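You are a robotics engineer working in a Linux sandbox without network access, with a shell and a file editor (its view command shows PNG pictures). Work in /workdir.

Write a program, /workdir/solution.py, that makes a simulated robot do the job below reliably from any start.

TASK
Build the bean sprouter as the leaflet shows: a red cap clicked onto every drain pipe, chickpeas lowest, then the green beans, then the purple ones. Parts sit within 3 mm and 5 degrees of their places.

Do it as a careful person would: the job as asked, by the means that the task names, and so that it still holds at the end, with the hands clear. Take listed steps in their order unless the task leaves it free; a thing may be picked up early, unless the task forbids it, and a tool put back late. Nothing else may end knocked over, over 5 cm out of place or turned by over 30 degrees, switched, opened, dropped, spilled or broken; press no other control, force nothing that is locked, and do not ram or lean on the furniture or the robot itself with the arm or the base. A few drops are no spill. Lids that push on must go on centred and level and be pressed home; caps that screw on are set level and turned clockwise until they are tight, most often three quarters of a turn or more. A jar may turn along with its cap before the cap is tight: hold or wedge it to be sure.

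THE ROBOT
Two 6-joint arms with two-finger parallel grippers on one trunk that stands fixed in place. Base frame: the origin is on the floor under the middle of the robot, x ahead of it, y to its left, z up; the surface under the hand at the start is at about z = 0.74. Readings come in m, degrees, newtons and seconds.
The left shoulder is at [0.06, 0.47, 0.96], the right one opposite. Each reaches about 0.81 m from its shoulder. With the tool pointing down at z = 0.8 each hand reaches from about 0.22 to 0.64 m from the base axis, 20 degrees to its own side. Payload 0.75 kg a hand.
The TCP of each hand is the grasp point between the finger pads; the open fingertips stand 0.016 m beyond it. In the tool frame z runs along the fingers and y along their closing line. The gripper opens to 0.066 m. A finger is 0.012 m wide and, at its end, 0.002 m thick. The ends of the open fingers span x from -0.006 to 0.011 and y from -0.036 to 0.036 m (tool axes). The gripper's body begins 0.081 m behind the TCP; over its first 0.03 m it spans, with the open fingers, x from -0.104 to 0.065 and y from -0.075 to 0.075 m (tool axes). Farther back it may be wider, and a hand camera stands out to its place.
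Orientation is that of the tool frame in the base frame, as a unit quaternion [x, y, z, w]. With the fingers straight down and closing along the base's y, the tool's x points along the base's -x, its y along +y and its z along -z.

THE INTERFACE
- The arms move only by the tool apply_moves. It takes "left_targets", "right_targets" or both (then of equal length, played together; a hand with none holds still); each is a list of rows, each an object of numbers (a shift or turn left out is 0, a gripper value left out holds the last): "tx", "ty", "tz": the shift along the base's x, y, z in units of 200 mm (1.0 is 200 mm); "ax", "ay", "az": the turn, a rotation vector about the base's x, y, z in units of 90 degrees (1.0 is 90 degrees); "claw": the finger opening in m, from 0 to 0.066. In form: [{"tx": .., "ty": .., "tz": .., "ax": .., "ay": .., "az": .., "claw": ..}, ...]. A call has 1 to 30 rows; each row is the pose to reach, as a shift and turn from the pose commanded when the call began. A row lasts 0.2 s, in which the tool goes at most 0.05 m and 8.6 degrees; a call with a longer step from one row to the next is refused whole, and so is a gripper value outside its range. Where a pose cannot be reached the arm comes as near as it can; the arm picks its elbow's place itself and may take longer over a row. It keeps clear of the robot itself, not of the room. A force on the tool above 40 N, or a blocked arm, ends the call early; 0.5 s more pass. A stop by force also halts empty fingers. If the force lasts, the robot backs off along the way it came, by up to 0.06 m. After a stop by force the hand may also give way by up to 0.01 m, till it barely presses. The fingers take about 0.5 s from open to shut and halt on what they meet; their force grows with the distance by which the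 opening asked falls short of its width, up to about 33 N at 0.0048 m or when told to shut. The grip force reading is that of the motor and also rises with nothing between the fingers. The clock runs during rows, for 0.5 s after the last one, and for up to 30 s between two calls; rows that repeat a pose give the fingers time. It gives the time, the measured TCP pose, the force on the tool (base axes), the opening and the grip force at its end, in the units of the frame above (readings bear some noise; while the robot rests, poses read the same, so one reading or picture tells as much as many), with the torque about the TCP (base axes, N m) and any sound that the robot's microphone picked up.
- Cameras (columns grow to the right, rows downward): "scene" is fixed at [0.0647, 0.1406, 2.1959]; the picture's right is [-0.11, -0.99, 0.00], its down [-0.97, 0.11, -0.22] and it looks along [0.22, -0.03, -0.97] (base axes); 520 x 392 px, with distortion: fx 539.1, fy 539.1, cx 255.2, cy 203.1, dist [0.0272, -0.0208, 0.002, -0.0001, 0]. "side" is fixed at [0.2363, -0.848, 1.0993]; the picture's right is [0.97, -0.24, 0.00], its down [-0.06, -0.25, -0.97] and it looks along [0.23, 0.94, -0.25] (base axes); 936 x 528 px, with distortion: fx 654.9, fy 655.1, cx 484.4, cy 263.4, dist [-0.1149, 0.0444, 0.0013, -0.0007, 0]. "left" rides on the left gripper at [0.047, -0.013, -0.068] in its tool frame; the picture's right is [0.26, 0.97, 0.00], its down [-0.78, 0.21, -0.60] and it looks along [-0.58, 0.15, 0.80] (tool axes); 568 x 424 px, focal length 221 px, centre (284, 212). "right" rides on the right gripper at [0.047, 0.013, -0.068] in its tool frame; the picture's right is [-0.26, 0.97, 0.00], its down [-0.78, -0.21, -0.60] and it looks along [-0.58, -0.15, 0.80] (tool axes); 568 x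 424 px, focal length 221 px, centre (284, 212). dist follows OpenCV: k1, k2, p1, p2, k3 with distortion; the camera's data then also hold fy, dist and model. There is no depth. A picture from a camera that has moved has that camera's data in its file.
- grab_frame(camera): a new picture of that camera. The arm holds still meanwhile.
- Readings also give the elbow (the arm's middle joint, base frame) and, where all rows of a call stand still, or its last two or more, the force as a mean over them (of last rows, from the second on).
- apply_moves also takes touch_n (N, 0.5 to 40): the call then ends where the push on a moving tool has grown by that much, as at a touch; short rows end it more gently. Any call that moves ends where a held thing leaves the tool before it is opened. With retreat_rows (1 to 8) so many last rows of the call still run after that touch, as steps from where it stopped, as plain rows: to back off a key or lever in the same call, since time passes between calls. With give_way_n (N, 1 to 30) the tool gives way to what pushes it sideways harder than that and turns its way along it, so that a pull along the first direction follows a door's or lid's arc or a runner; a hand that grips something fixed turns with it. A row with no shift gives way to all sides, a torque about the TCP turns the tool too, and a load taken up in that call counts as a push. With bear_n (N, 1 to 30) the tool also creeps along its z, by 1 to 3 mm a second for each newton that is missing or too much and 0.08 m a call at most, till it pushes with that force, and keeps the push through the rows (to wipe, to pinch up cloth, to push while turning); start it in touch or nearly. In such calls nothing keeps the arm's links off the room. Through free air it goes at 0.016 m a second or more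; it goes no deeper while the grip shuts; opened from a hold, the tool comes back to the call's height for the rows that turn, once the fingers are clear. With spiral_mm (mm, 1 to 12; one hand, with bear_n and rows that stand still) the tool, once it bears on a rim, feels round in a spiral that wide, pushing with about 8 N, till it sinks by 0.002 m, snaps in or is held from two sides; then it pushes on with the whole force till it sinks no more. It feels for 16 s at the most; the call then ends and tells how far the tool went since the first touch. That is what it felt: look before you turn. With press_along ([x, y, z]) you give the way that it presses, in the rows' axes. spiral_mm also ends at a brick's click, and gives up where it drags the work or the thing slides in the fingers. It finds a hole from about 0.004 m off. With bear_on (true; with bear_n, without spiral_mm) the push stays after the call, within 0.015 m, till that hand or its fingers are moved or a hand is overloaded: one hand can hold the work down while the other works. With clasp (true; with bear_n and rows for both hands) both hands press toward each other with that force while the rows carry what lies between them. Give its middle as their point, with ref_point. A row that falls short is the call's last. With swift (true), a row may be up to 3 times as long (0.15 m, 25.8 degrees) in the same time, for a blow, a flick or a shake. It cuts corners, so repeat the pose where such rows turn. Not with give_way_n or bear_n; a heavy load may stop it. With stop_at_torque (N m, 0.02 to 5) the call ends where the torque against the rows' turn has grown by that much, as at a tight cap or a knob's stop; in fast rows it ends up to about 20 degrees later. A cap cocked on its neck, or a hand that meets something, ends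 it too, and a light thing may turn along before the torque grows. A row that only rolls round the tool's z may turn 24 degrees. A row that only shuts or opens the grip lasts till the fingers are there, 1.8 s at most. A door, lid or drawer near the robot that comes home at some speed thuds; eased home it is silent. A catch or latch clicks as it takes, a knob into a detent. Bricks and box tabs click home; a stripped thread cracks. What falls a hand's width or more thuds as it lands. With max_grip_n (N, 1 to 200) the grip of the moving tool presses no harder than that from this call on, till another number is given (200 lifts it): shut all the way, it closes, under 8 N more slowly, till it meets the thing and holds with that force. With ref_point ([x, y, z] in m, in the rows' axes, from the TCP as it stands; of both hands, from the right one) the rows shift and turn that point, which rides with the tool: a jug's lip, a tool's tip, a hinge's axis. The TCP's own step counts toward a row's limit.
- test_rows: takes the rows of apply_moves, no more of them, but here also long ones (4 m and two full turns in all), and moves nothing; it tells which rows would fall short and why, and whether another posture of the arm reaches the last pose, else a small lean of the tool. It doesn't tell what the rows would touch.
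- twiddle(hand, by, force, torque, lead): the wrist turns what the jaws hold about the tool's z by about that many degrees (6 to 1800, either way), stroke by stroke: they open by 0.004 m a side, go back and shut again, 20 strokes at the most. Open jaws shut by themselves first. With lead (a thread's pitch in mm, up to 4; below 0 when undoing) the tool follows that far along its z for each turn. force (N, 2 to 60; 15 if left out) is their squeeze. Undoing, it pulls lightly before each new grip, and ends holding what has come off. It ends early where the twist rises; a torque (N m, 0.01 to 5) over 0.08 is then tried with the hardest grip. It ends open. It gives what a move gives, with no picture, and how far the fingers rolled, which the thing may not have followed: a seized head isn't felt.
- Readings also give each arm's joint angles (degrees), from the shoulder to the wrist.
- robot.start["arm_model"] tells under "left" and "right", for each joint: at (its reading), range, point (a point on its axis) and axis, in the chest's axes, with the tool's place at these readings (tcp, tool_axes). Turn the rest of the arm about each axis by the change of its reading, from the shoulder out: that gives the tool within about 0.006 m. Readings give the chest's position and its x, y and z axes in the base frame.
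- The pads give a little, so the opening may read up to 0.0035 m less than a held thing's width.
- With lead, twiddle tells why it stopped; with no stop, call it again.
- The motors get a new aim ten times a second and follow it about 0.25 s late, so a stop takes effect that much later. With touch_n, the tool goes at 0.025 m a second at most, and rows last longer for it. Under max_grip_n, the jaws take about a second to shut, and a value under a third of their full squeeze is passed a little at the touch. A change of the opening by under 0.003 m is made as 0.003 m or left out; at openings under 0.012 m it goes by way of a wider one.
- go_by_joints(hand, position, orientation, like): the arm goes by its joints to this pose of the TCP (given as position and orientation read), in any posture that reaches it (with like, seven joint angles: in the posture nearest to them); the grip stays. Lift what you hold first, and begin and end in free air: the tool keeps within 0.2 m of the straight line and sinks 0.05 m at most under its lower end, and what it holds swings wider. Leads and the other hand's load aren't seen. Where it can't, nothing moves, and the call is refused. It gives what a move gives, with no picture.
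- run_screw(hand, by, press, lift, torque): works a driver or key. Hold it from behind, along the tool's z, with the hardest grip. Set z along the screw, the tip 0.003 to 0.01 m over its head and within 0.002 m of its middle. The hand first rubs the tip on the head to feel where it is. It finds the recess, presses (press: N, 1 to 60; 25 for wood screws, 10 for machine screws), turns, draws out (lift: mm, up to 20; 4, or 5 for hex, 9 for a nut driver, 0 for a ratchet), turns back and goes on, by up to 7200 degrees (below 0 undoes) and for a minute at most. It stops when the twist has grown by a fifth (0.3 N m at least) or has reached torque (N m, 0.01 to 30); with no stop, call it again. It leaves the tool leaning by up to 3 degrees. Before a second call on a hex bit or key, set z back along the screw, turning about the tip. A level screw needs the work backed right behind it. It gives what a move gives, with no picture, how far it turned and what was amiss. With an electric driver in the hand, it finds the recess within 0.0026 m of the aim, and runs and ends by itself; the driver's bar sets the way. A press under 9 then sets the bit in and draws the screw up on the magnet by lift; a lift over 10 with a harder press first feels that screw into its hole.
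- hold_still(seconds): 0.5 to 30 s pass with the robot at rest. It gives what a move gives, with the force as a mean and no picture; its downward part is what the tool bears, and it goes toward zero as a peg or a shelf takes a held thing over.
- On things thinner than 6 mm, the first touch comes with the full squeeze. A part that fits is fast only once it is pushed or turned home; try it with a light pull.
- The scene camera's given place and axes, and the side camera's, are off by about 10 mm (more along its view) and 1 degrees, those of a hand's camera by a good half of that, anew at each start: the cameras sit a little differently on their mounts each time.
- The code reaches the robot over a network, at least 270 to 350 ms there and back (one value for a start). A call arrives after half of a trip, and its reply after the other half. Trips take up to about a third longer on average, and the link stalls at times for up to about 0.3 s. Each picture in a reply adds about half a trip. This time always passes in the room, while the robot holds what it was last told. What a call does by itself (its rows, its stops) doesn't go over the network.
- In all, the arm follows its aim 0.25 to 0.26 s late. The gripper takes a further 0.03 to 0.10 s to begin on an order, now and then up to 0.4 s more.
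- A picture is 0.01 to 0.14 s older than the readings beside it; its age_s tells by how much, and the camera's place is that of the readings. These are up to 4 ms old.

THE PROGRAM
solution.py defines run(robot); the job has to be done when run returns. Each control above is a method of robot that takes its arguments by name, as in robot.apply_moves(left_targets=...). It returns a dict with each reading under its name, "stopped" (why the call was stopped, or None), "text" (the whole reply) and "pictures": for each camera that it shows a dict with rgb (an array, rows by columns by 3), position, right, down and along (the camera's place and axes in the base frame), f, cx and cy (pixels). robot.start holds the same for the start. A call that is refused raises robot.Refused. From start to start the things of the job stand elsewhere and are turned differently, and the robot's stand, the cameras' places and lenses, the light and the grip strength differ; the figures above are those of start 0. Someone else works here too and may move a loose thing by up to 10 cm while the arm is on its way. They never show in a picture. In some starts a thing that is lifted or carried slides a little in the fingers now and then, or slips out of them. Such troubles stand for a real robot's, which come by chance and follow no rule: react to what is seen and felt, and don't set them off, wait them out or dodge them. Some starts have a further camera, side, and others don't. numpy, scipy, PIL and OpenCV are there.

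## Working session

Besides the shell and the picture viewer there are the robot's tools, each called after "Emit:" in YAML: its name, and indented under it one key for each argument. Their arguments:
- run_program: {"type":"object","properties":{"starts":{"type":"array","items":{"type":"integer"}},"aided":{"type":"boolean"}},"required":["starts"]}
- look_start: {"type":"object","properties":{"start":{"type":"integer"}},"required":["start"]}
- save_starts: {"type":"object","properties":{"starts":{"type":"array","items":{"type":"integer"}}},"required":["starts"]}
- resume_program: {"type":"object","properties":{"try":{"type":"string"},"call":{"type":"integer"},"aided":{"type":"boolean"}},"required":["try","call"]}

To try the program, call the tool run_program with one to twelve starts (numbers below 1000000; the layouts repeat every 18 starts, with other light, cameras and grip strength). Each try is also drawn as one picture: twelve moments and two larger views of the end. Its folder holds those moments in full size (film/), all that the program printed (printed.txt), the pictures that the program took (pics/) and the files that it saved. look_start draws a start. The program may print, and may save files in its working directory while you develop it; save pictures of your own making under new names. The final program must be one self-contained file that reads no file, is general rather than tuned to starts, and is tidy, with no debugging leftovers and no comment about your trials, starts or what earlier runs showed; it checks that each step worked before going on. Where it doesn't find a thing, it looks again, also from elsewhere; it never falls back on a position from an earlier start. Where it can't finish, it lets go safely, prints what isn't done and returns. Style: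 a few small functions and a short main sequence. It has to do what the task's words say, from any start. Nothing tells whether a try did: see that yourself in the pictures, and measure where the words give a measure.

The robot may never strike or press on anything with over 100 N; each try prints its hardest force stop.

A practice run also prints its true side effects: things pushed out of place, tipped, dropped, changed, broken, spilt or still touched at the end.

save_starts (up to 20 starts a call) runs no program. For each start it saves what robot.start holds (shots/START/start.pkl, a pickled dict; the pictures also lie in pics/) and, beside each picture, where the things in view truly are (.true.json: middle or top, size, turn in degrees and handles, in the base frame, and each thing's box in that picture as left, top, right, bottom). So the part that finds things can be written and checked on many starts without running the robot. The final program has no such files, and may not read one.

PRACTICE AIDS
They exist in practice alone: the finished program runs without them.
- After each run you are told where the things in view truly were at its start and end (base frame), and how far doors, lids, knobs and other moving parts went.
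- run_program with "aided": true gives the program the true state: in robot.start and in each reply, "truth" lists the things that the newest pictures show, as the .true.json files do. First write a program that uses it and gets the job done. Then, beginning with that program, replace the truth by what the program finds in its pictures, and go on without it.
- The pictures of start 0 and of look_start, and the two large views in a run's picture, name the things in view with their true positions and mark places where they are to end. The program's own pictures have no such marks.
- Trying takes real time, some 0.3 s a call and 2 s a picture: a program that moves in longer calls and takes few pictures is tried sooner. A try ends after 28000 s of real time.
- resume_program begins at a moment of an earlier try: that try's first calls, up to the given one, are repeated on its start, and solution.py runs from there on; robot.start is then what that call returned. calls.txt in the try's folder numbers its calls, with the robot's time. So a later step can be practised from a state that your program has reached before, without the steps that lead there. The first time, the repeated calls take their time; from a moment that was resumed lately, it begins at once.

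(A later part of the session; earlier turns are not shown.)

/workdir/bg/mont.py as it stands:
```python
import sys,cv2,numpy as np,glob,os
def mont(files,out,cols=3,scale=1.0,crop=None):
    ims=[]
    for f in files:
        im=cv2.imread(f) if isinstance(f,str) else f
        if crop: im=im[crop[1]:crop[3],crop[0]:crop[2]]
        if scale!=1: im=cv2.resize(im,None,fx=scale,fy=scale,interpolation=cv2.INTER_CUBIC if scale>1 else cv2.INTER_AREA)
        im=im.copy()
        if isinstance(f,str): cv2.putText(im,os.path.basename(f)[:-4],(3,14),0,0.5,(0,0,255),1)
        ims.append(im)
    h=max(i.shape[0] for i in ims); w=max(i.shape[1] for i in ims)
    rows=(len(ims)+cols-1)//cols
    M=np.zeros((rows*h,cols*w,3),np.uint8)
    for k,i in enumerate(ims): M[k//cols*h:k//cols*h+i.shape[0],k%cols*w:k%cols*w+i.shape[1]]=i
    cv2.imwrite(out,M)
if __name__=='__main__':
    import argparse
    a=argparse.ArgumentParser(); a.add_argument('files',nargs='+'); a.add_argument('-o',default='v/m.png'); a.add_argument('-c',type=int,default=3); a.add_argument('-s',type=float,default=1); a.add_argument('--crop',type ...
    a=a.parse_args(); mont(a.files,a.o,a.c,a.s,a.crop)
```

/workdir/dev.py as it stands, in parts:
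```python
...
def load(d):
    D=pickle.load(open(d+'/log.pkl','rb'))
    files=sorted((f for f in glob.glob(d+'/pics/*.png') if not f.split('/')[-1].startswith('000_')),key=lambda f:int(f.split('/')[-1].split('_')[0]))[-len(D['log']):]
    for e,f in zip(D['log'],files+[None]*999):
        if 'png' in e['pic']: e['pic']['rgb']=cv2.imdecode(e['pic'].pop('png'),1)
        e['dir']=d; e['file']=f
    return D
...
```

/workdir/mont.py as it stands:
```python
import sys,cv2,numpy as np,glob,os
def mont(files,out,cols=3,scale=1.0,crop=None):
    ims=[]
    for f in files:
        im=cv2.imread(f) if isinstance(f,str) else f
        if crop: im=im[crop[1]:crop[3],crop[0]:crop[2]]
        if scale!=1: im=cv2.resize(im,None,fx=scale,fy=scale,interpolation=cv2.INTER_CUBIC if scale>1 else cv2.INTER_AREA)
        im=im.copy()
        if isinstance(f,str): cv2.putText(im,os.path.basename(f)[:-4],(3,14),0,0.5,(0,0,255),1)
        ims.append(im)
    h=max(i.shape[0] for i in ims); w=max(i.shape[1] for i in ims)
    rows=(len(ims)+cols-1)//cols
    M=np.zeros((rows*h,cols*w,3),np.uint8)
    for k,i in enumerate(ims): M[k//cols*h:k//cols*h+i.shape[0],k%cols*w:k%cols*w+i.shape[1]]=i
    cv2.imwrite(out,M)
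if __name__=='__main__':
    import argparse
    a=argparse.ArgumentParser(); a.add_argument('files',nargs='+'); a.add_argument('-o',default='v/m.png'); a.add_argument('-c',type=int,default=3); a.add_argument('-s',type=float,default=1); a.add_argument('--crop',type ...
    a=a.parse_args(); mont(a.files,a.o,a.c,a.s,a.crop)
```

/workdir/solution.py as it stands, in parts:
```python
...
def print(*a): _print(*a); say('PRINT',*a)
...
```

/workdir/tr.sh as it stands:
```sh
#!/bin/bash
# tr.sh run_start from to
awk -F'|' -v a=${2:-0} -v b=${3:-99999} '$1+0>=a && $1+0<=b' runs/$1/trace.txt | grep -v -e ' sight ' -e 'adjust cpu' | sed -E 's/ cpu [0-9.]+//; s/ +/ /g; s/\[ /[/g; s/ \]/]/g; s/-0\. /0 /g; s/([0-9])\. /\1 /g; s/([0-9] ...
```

Emit:
run_program:
  starts: [265,262,264,271]
  aided: true

```text
start 265: the program ran to its end; ended at 4881 s after 1461 calls; force stops 0; side effects: none; picture: runs/038_start265/film.png
truly, at the start (base frame, m): sprouter base middle [0.544, 0.066, 0.762], turned -86.0 degrees; sprouter tier middle [0.556, 0.477, 0.77], turned -13.0 degrees; chickpea sieve middle [0.557, -0.113, 0.766], turned -90.0 degrees; sprouter tier middle [0.557, 0.238, 0.774], turned -90.0 degrees; mung bean sieve middle [0.615, -0.269, 0.766], turned 139.0 degrees; sprouter tier middle [0.361, 0.451, 0.774], turned 88.0 degrees; adzuki bean sieve middle [0.387, -0.086, 0.766], turned 24.0 degrees; water tank middle [0.412, 0.238, 0.774], turned -90.0 degrees; sprouter lid middle [0.412, -0.257, 0.77], turned -90.0 degrees; siphon cap middle [0.316, 0.356, 0.761], turned -38.0 degrees; siphon cap middle [0.521, 0.352, 0.761], turned -97.0 degrees; siphon cap middle [0.295, -0.102, 0.761], turned 153.0 degrees; siphon cap middle [0.297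, -0.25, 0.761], turned 81.0 degrees; dark bamboo board middle [0.457, -0.185, 0.75], turned -90.0 degrees; light bamboo board middle [0.457, 0.31, 0.75], turned -90.0 degrees
truly, at the end (base frame, m): sprouter base middle [0.342, 0.052, 0.762], turned 130.0 degrees; sprouter tier middle [0.34, 0.052, 0.877], turned -145.0 degrees; chickpea sieve middle [0.341, 0.052, 0.797], turned -113.0 degrees; sprouter tier middle [0.341, 0.051, 0.801], turned -98.0 degrees; mung bean sieve middle [0.339, 0.051, 0.835], turned 75.0 degrees; sprouter tier middle [0.34, 0.052, 0.839], turned 1.0 degrees; adzuki bean sieve middle [0.341, 0.053, 0.873], turned -122.0 degrees; water tank middle [0.34, 0.051, 0.915], turned -109.0 degrees; sprouter lid middle [0.34, 0.052, 0.949], turned 18.0 degrees; siphon cap middle [0.32, 0.357, 0.761], turned 10.0 degrees; siphon cap middle [0.532, 0.353, 0.761], turned -3.0 degrees; siphon cap middle [0.297, -0.098, 0.761], turned 64.0 degrees; siphon cap middle [0.302, -0.249, 0.761], turned 15.0 degrees
calls 1461 pics 361 real 13988

start 262: the program ran to its end; ended at 3184 s after 961 calls; force stops 0; side effects: none; picture: runs/038_start262/film.png
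truly, at the start (base frame, m): sprouter base middle [0.612, -0.085, 0.762], turned 67.0 degrees; sprouter tier middle [0.644, 0.263, 0.774], turned -107.0 degrees; chickpea sieve middle [0.593, -0.256, 0.766], turned -84.0 degrees; sprouter tier middle [0.607, 0.088, 0.774], turned -90.0 degrees; mung bean sieve middle [0.635, -0.437, 0.766], turned -18.0 degrees; sprouter tier middle [0.474, 0.3, 0.774], turned 26.0 degrees; adzuki bean sieve middle [0.459, -0.277, 0.766], turned -73.0 degrees; water tank middle [0.466, 0.122, 0.774], turned -94.0 degrees; sprouter lid middle [0.49, -0.455, 0.77], turned 92.0 degrees; siphon cap middle [0.344, 0.33, 0.749], turned 86.0 degrees; siphon cap middle [0.372, 0.062, 0.761], turned 130.0 degrees; siphon cap middle [0.32, -0.292, 0.752], turned 170.0 degrees; siphon cap middle [0.362, -0.41, 0.764], turned -90.0 degrees; dark bamboo board middle [0.507, -0.33, 0.75], turned -90.0 degrees; light bamboo board middle [0.507, 0.16, 0.75], turned -90.0 degrees; red lead middle [0.656, -0.61, 0.743]
truly, at the end (base frame, m): sprouter base middle [0.387, -0.053, 0.762], turned -46.0 degrees; sprouter tier middle [0.386, -0.055, 0.877], turned 161.0 degrees; chickpea sieve middle [0.387, -0.055, 0.797], turned -119.0 degrees; sprouter tier middle [0.387, -0.054, 0.801], turned 96.0 degrees; mung bean sieve middle [0.386, -0.054, 0.835], turned -33.0 degrees; sprouter tier middle [0.386, -0.055, 0.839], turned -24.0 degrees; adzuki bean sieve middle [0.386, -0.055, 0.873], turned -86.0 degrees; water tank middle [0.386, -0.055, 0.915], turned -69.0 degrees; sprouter lid middle [0.386, -0.055, 0.949], turned 111.0 degrees; siphon cap middle [0.344, 0.33, 0.749], turned 86.0 degrees; siphon cap middle [0.369, 0.059, 0.761],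 turned -134.0 degrees; siphon cap middle [0.32, -0.292, 0.752], turned 170.0 degrees; siphon cap middle [0.362, -0.41, 0.764], turned -90.0 degrees
calls 961 pics 239 real 9817

start 264: the program ran to its end; ended at 3815 s after 1148 calls; force stops 0; side effects: none; picture: runs/038_start264/film.png
truly, at the start (base frame, m): sprouter base middle [0.497, -0.045, 0.762], turned 101.0 degrees; sprouter tier middle [0.582, 0.349, 0.774], turned 6.0 degrees; chickpea sieve middle [0.533, -0.26, 0.766], turned 178.0 degrees; sprouter tier middle [0.557, 0.138, 0.774], turned -90.0 degrees; mung bean sieve middle [0.609, -0.392, 0.766], turned -157.0 degrees; sprouter tier middle [0.412, 0.282, 0.774], turned -90.0 degrees; adzuki bean sieve middle [0.368, -0.216, 0.766], turned 88.0 degrees; water tank middle [0.412, 0.138, 0.774], turned -90.0 degrees; sprouter lid middle [0.402, -0.39, 0.77], turned 166.0 degrees; siphon cap middle [0.374, 0.371, 0.749], turned -41.0 degrees; siphon cap middle [0.294, 0.228, 0.761], turned 64.0 degrees; siphon cap middle [0.263, -0.251, 0.752], turned 175.0 degrees; siphon cap middle [0.303, -0.447, 0.749], turned -4.0 degrees; light bamboo board middle [0.457, 0.21, 0.75], turned -90.0 degrees; dark bamboo board middle [0.457, -0.28, 0.75], turned -90.0 degrees
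truly, at the end (base frame, m): sprouter base middle [0.336, -0.025, 0.762], turned -18.0 degrees; sprouter tier middle [0.338, -0.025, 0.839], turned -70.0 degrees; chickpea sieve middle [0.332, -0.025, 0.799], turned -169.0 degrees; sprouter tier middle [0.338, -0.025, 0.877], turned -178.0 degrees; mung bean sieve middle [0.337, -0.024, 0.835], turned -154.0 degrees; sprouter tier middle [0.337, -0.025, 0.801], turned 114.0 degrees; adzuki bean sieve middle [0.338, -0.024, 0.873], turned 48.0 degrees; water tank middle [0.338, -0.026, 0.915], turned -64.0 degrees; sprouter lid middle [0.338, -0.025, 0.949], turned -28.0 degrees; siphon cap middle [0.374, 0.371, 0.749], turned -41.0 degrees; siphon cap middle [0.297, 0.226, 0.761], turned -28.0 degrees; siphon cap middle [0.263, -0.251, 0.752], turned 175.0 degrees; siphon cap middle [0.303, -0.447, 0.749], turned -4.0 degrees
Trouble with the calibration: a part has been moved.
calls 1148 pics 302 real 11235

start 271: the program ran to its end; ended at 5836 s after 1759 calls; force stops 0; side effects: none; picture: runs/038_start271/film.png
truly, at the start (base frame, m): sprouter base middle [0.511, 0.06, 0.762], turned -89.0 degrees; sprouter tier middle [0.567, 0.473, 0.771], turned -85.0 degrees; chickpea sieve middle [0.545, -0.103, 0.766], turned -89.0 degrees; sprouter tier middle [0.557, 0.238, 0.774], turned -90.0 degrees; mung bean sieve middle [0.56, -0.277, 0.766], turned -100.0 degrees; sprouter tier middle [0.412, 0.382, 0.774], turned -90.0 degrees; adzuki bean sieve middle [0.43, -0.073, 0.766], turned -81.0 degrees; water tank middle [0.409, 0.217, 0.774], turned -107.0 degrees; sprouter lid middle [0.41, -0.211, 0.77], turned -166.0 degrees; siphon cap middle [0.297, 0.374, 0.761],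 turned 6.0 degrees; siphon cap middle [0.293, 0.303, 0.761], turned 35.0 degrees; siphon cap middle [0.283, -0.206, 0.761], turned -163.0 degrees; siphon cap middle [0.325, -0.352, 0.749], turned -140.0 degrees; light bamboo board middle [0.457, 0.31, 0.75], turned -90.0 degrees; dark bamboo board middle [0.446, -0.176, 0.75], turned -89.0 degrees
truly, at the end (base frame, m): sprouter base middle [0.337, 0.063, 0.762], turned 48.0 degrees; sprouter tier middle [0.339, 0.065, 0.877], turned 31.0 degrees; chickpea sieve middle [0.339, 0.069, 0.799], turned 149.0 degrees; sprouter tier middle [0.338, 0.064, 0.801], turned -45.0 degrees; mung bean sieve middle [0.343, 0.064, 0.837], turned 136.0 degrees; sprouter tier middle [0.339, 0.065, 0.839], turned 75.0 degrees; adzuki bean sieve middle [0.34, 0.066, 0.873], turned 126.0 degrees; water tank middle [0.339, 0.065, 0.915], turned -74.0 degrees; sprouter lid middle [0.34, 0.065, 0.949], turned -55.0 degrees; siphon cap middle [0.301, 0.373, 0.761], turned -12.0 degrees; siphon cap middle [0.295, 0.306, 0.761], turned 59.0 degrees; siphon cap middle [0.282, -0.202, 0.761], turned 109.0 degrees; siphon cap middle [0.325, -0.352, 0.749], turned -140.0 degrees
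Trouble with the chickpea sieve: the chickpea sieve does not sit in its place.
calls 1759 pics 431 real 17954
```

```bash
cd /workdir && export OMP_NUM_THREADS=1 OPENBLAS_NUM_THREADS=1 && cp solution_037.py solution.py && cmp solution.py runs/037_start260/solution.py && echo restored && cat > t99.py <<'E'
import pickle,glob,numpy as np,collections
np.set_printoptions(precision=1,suppress=True,linewidth=200)
R=collections.defaultdict(list); own={'chickpea sieve':('chick',797,'t1'),'green sieve':('green',835,'t2'),'purple sieve':('purpl',873,'t3'),'lid':('lid',949,'tank')}
for d in sorted(glob.glob('runs/038_*')):
    for r in pickle.load(open(d+'/log.pkl','rb'))['extra']['rock']:
        S=r['S']; k,z,b=own[r['kind']]
        if 'base' not in S or k not in S or b not in S: continue
        bowls=[np.hypot(*(S[x]-S['base'])[:2]) for x in S if x[0]=='t']
        R[r['kind'],r['v']].append([np.hypot(*(S[k]-S[b])[:2]),np.hypot(*(S[b]-S['base'])[:2]),max(bowls),S[k][2]-z,max(S[x][3] for x in S),np.abs(r['F']).max()])
print('kind variant n | rms own-in-bowl, top bowl vs base, worst bowl | mean z | max own, max tilt, max F')
for k in sorted(R):
    A=np.array(R[k]); print('%-15s'%k[0],k[1],len(A),np.sqrt((A[:,:3]**2).mean(0)),'z %.1f'%A[:,3].mean(),A[:,[0,4,5]].max(0))
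E
python3 t99.py; ./tr.sh 038_start265 0 330 150 | grep -A40 'STEP tier' | grep -e 'refit' -e STEP -e DONE -e release -e PRINT | head -40
```

```text
restored
kind variant n | rms own-in-bowl, top bowl vs base, worst bowl | mean z | max own, max tilt, max F
chickpea sieve  0 33 [1.1 0.9 0.9] z 1.5 [ 2.   3.  11.3]
chickpea sieve  1 33 [1.4 1.  1. ] z 1.6 [ 3.   2.  10.3]
chickpea sieve  2 33 [1.2 1.  1. ] z 1.9 [ 2.2  3.  10.3]
chickpea sieve  3 33 [1.4 1.  1. ] z 2.2 [ 4.1  3.  14.2]
green sieve     0 24 [1.  1.7 1.8] z 1.7 [ 2.   3.  11.1]
green sieve     1 24 [1.3 1.8 1.8] z 2.0 [2.8 3.  8.3]
green sieve     2 24 [1.3 1.2 1.3] z 2.2 [3.  3.  7.5]
green sieve     3 24 [1.7 1.1 1.2] z 2.8 [3.6 3.  8. ]
lid             0 18 [2.  2.8 3. ] z 1.9 [ 5.7  9.  10. ]
lid             1 18 [2.2 2.5 2.7] z 1.8 [ 5.7  9.  14.6]
lid             2 18 [2.2 2.8 3. ] z 1.7 [ 5.7  9.  12.7]
lid             3 18 [2.9 2.9 3. ] z 2.4 [ 6.4 10.  14.3]
purple sieve    0 12 [1.5 2.4 2.4] z 2.2 [2.8 3.  7.2]
purple sieve    1 12 [1.5 1.7 1.7] z 2.3 [2.2 4.  8.1]
purple sieve    2 12 [1.3 2.2 2.3] z 2.7 [2.2 3.  9.4]
purple sieve    3 12 [1.9 2.2 2.3] z 3.1 [3.6 3.  6.3]
76 STEP tier
81 refit left True tier [565 230 774] lean 0.1 q 0.60 err [8 -7.8 0.3] tilt 0 moved [-2.6 0.2 0.3] 
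85 refit right True base [346 29 762] lean 0.4 q 0.66 err [7.4 -8.1 0.4] tilt 0 moved [0.9 -0.9 -0.1] TRUE rel [0 0 0] tilt 0
89 refit left True base [346 30 763] lean 0.2 q 0.69 err [7.4 -7.3 1.1] tilt 0 moved [0.1 0.6 0.6] TRUE rel [0 0 0] tilt 0
91 refit left True tier [565 231 774] lean 0.2 q 0.66 err [7.9 -7.3 -0.3] tilt 0 moved [0 0.5 -0.5] 
105 release (([346.6, 29.9, 780.3]), ([0.3, -0.7, 40.3]), 'F', [-0.1, 0.7, -1.4])
107 refit left True tier [348 30 813] lean 2.6 q 0.57 err [9.4 -6.2 11.7] tilt 0 moved [2.6 0.6 10.4] TRUE rel [1 -1 39.5] tilt 0
109 refit left True tier [349 35 812] lean 1.9 q 0.49 err [10 -1.1 11.1] tilt 0 moved [0.3 5 -0.7] TRUE rel [1 -1 39.5] tilt 0
121 release (([518.1, 338.8, 755.2]), ([171.9, 308.3, 15.2]), 'F', [1.2, 0.1, 5.3])
123 refit left True tier [506 335 788] lean 15.9 q 0.64 err [8.4 -6.8 0.7] tilt 16 moved [-5.7 -3.5 11.3] 
127 refit right True base [351 32 762] lean 0.6 q 0.73 err [8.1 -8 0.4] tilt 0 moved [4.9 1.2 -0.1] TRUE rel [0 0 0] tilt 0
131 refit left True base [350 33 763] lean 0.1 q 0.68 err [7.4 -7 1.1] tilt 0 moved [-0.7 0.8 0.6] TRUE rel [0 0 0] tilt 0
133 refit left True tier [506 335 787] lean 16.0 q 0.61 err [7.8 -7.3 0.4] tilt 16 moved [-0.6 -0.5 -0.2] 
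```

```bash
cd /workdir && export OMP_NUM_THREADS=1 OPENBLAS_NUM_THREADS=1 && cp solution.py /tmp/check.py && for s in 263 266; do echo "== $s"; ls runs/037_start$s/pics | grep scene.png | tr '\n' ' '; echo; done; python3 - <<'E'
import cv2,glob
from mont import mont
ims=[]
for s in (263,266):
    for f in sorted(glob.glob('runs/037_start%d/pics/*_scene.png'%s),key=lambda f:int(f.split('/')[-1].split('_')[0]))[3:15]:
        im=cv2.imread(f)[40:300,60:460].copy(); cv2.putText(im,'%d %s'%(s,f.split('/')[-1][:-10]),(5,20),0,.7,(0,255,255),2); ims.append(im)
mont(ims,'v/m.png',6,.62)
E
```

```text
== 263
000_scene.png 003_scene.png 084_scene.png 085_scene.png 110_scene.png 146_scene.png 177_scene.png 215_scene.png 249_scene.png 305_scene.png 330_scene.png 370_scene.png 403_scene.png 470_scene.png 508_scene.png 543_scene.png 614_scene.png 
== 266
000_scene.png 003_scene.png 081_scene.png 082_scene.png 105_scene.png 134_scene.png 171_scene.png 246_scene.png 289_scene.png 324_scene.png 390_scene.png 431_scene.png 465_scene.png 532_scene.png 567_scene.png 597_scene.png 651_scene.png 
```

View /workdir/v/m.png

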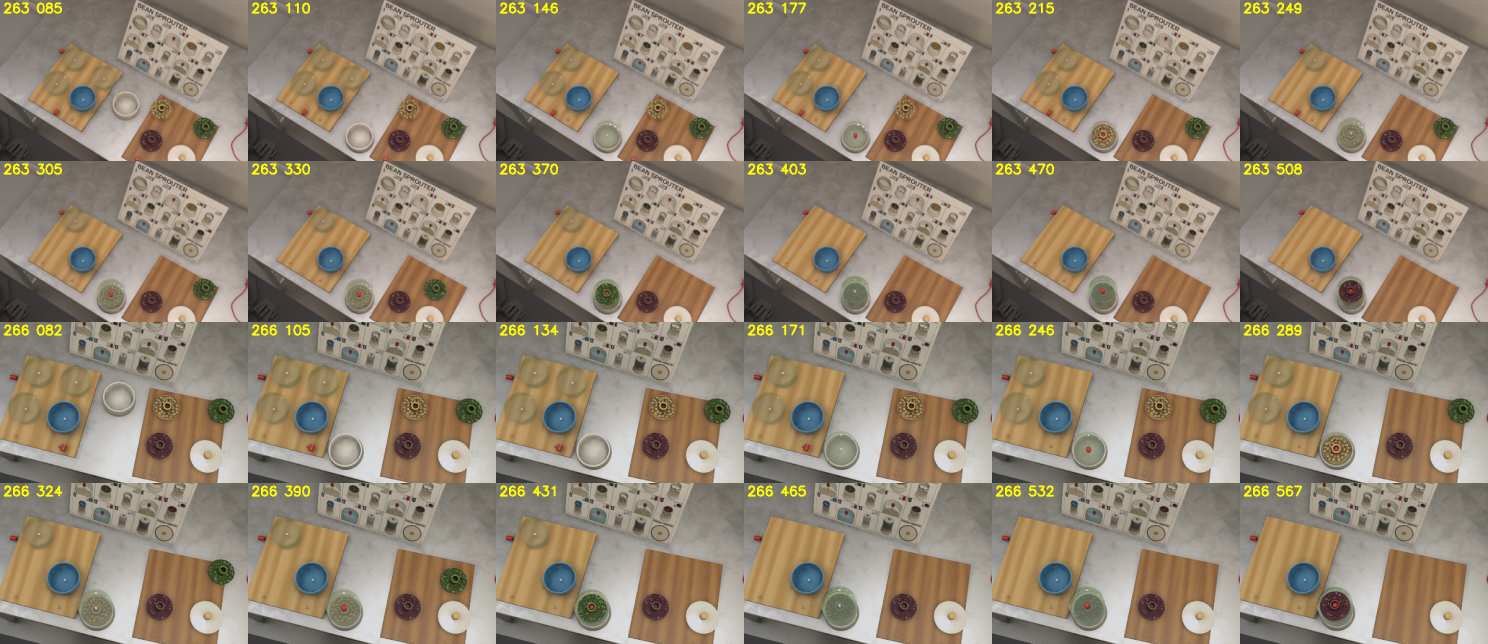

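```bash
cd /workdir && python3 - <<'E'
import cv2,glob
from mont import mont
ims=[]
for f in sorted(glob.glob('runs/037_start263/pics/*_right.png'),key=lambda f:int(f.split('/')[-1].split('_')[0])):
    n=int(f.split('/')[-1].split('_')[0])
    if 305<n<338:
        im=cv2.imread(f); cv2.putText(im,str(n),(5,25),0,.9,(0,255,255),2); ims.append(im)
mont(ims,'v/m.png',3,.7)
E
cmp solution.py runs/037_start271/solution.py && echo "solution.py is the tested file"; grep -c -e pickle -e truth -e 'open(' solution.py; tail -16 solution.py
```

```text
solution.py is the tested file
0
    raise Failed("the arms could not be calibrated")


def run(robot):
    bench = Bench(robot)
    try:
        get_ready(bench)
        add(bench, STEPS[0])
        secure_caps(bench)
        for kind in STEPS[1:]:
            add(bench, kind)
    except (Failed, ValueError, robot.Refused) as trouble:
        print(f"Stopped, as {trouble}. Not done: {', '.join(STEPS[len(bench.stack):])}.")
    for arm in bench.arms:
        with suppress(Failed, robot.Refused):
            put_away(arm, bench)
```

View /workdir/v/m.png

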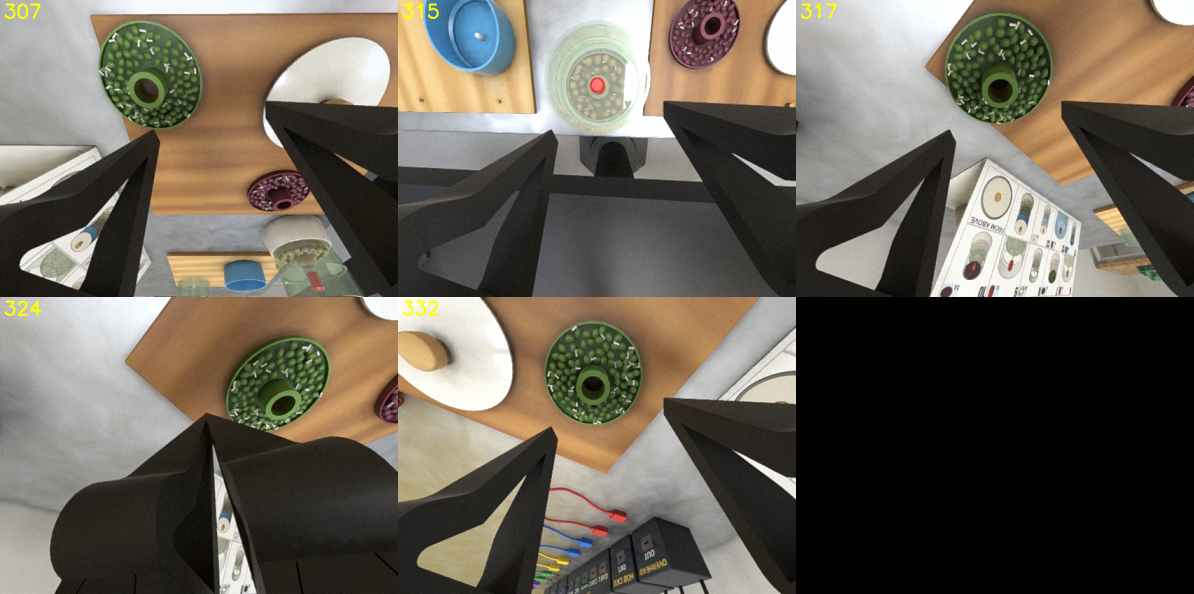

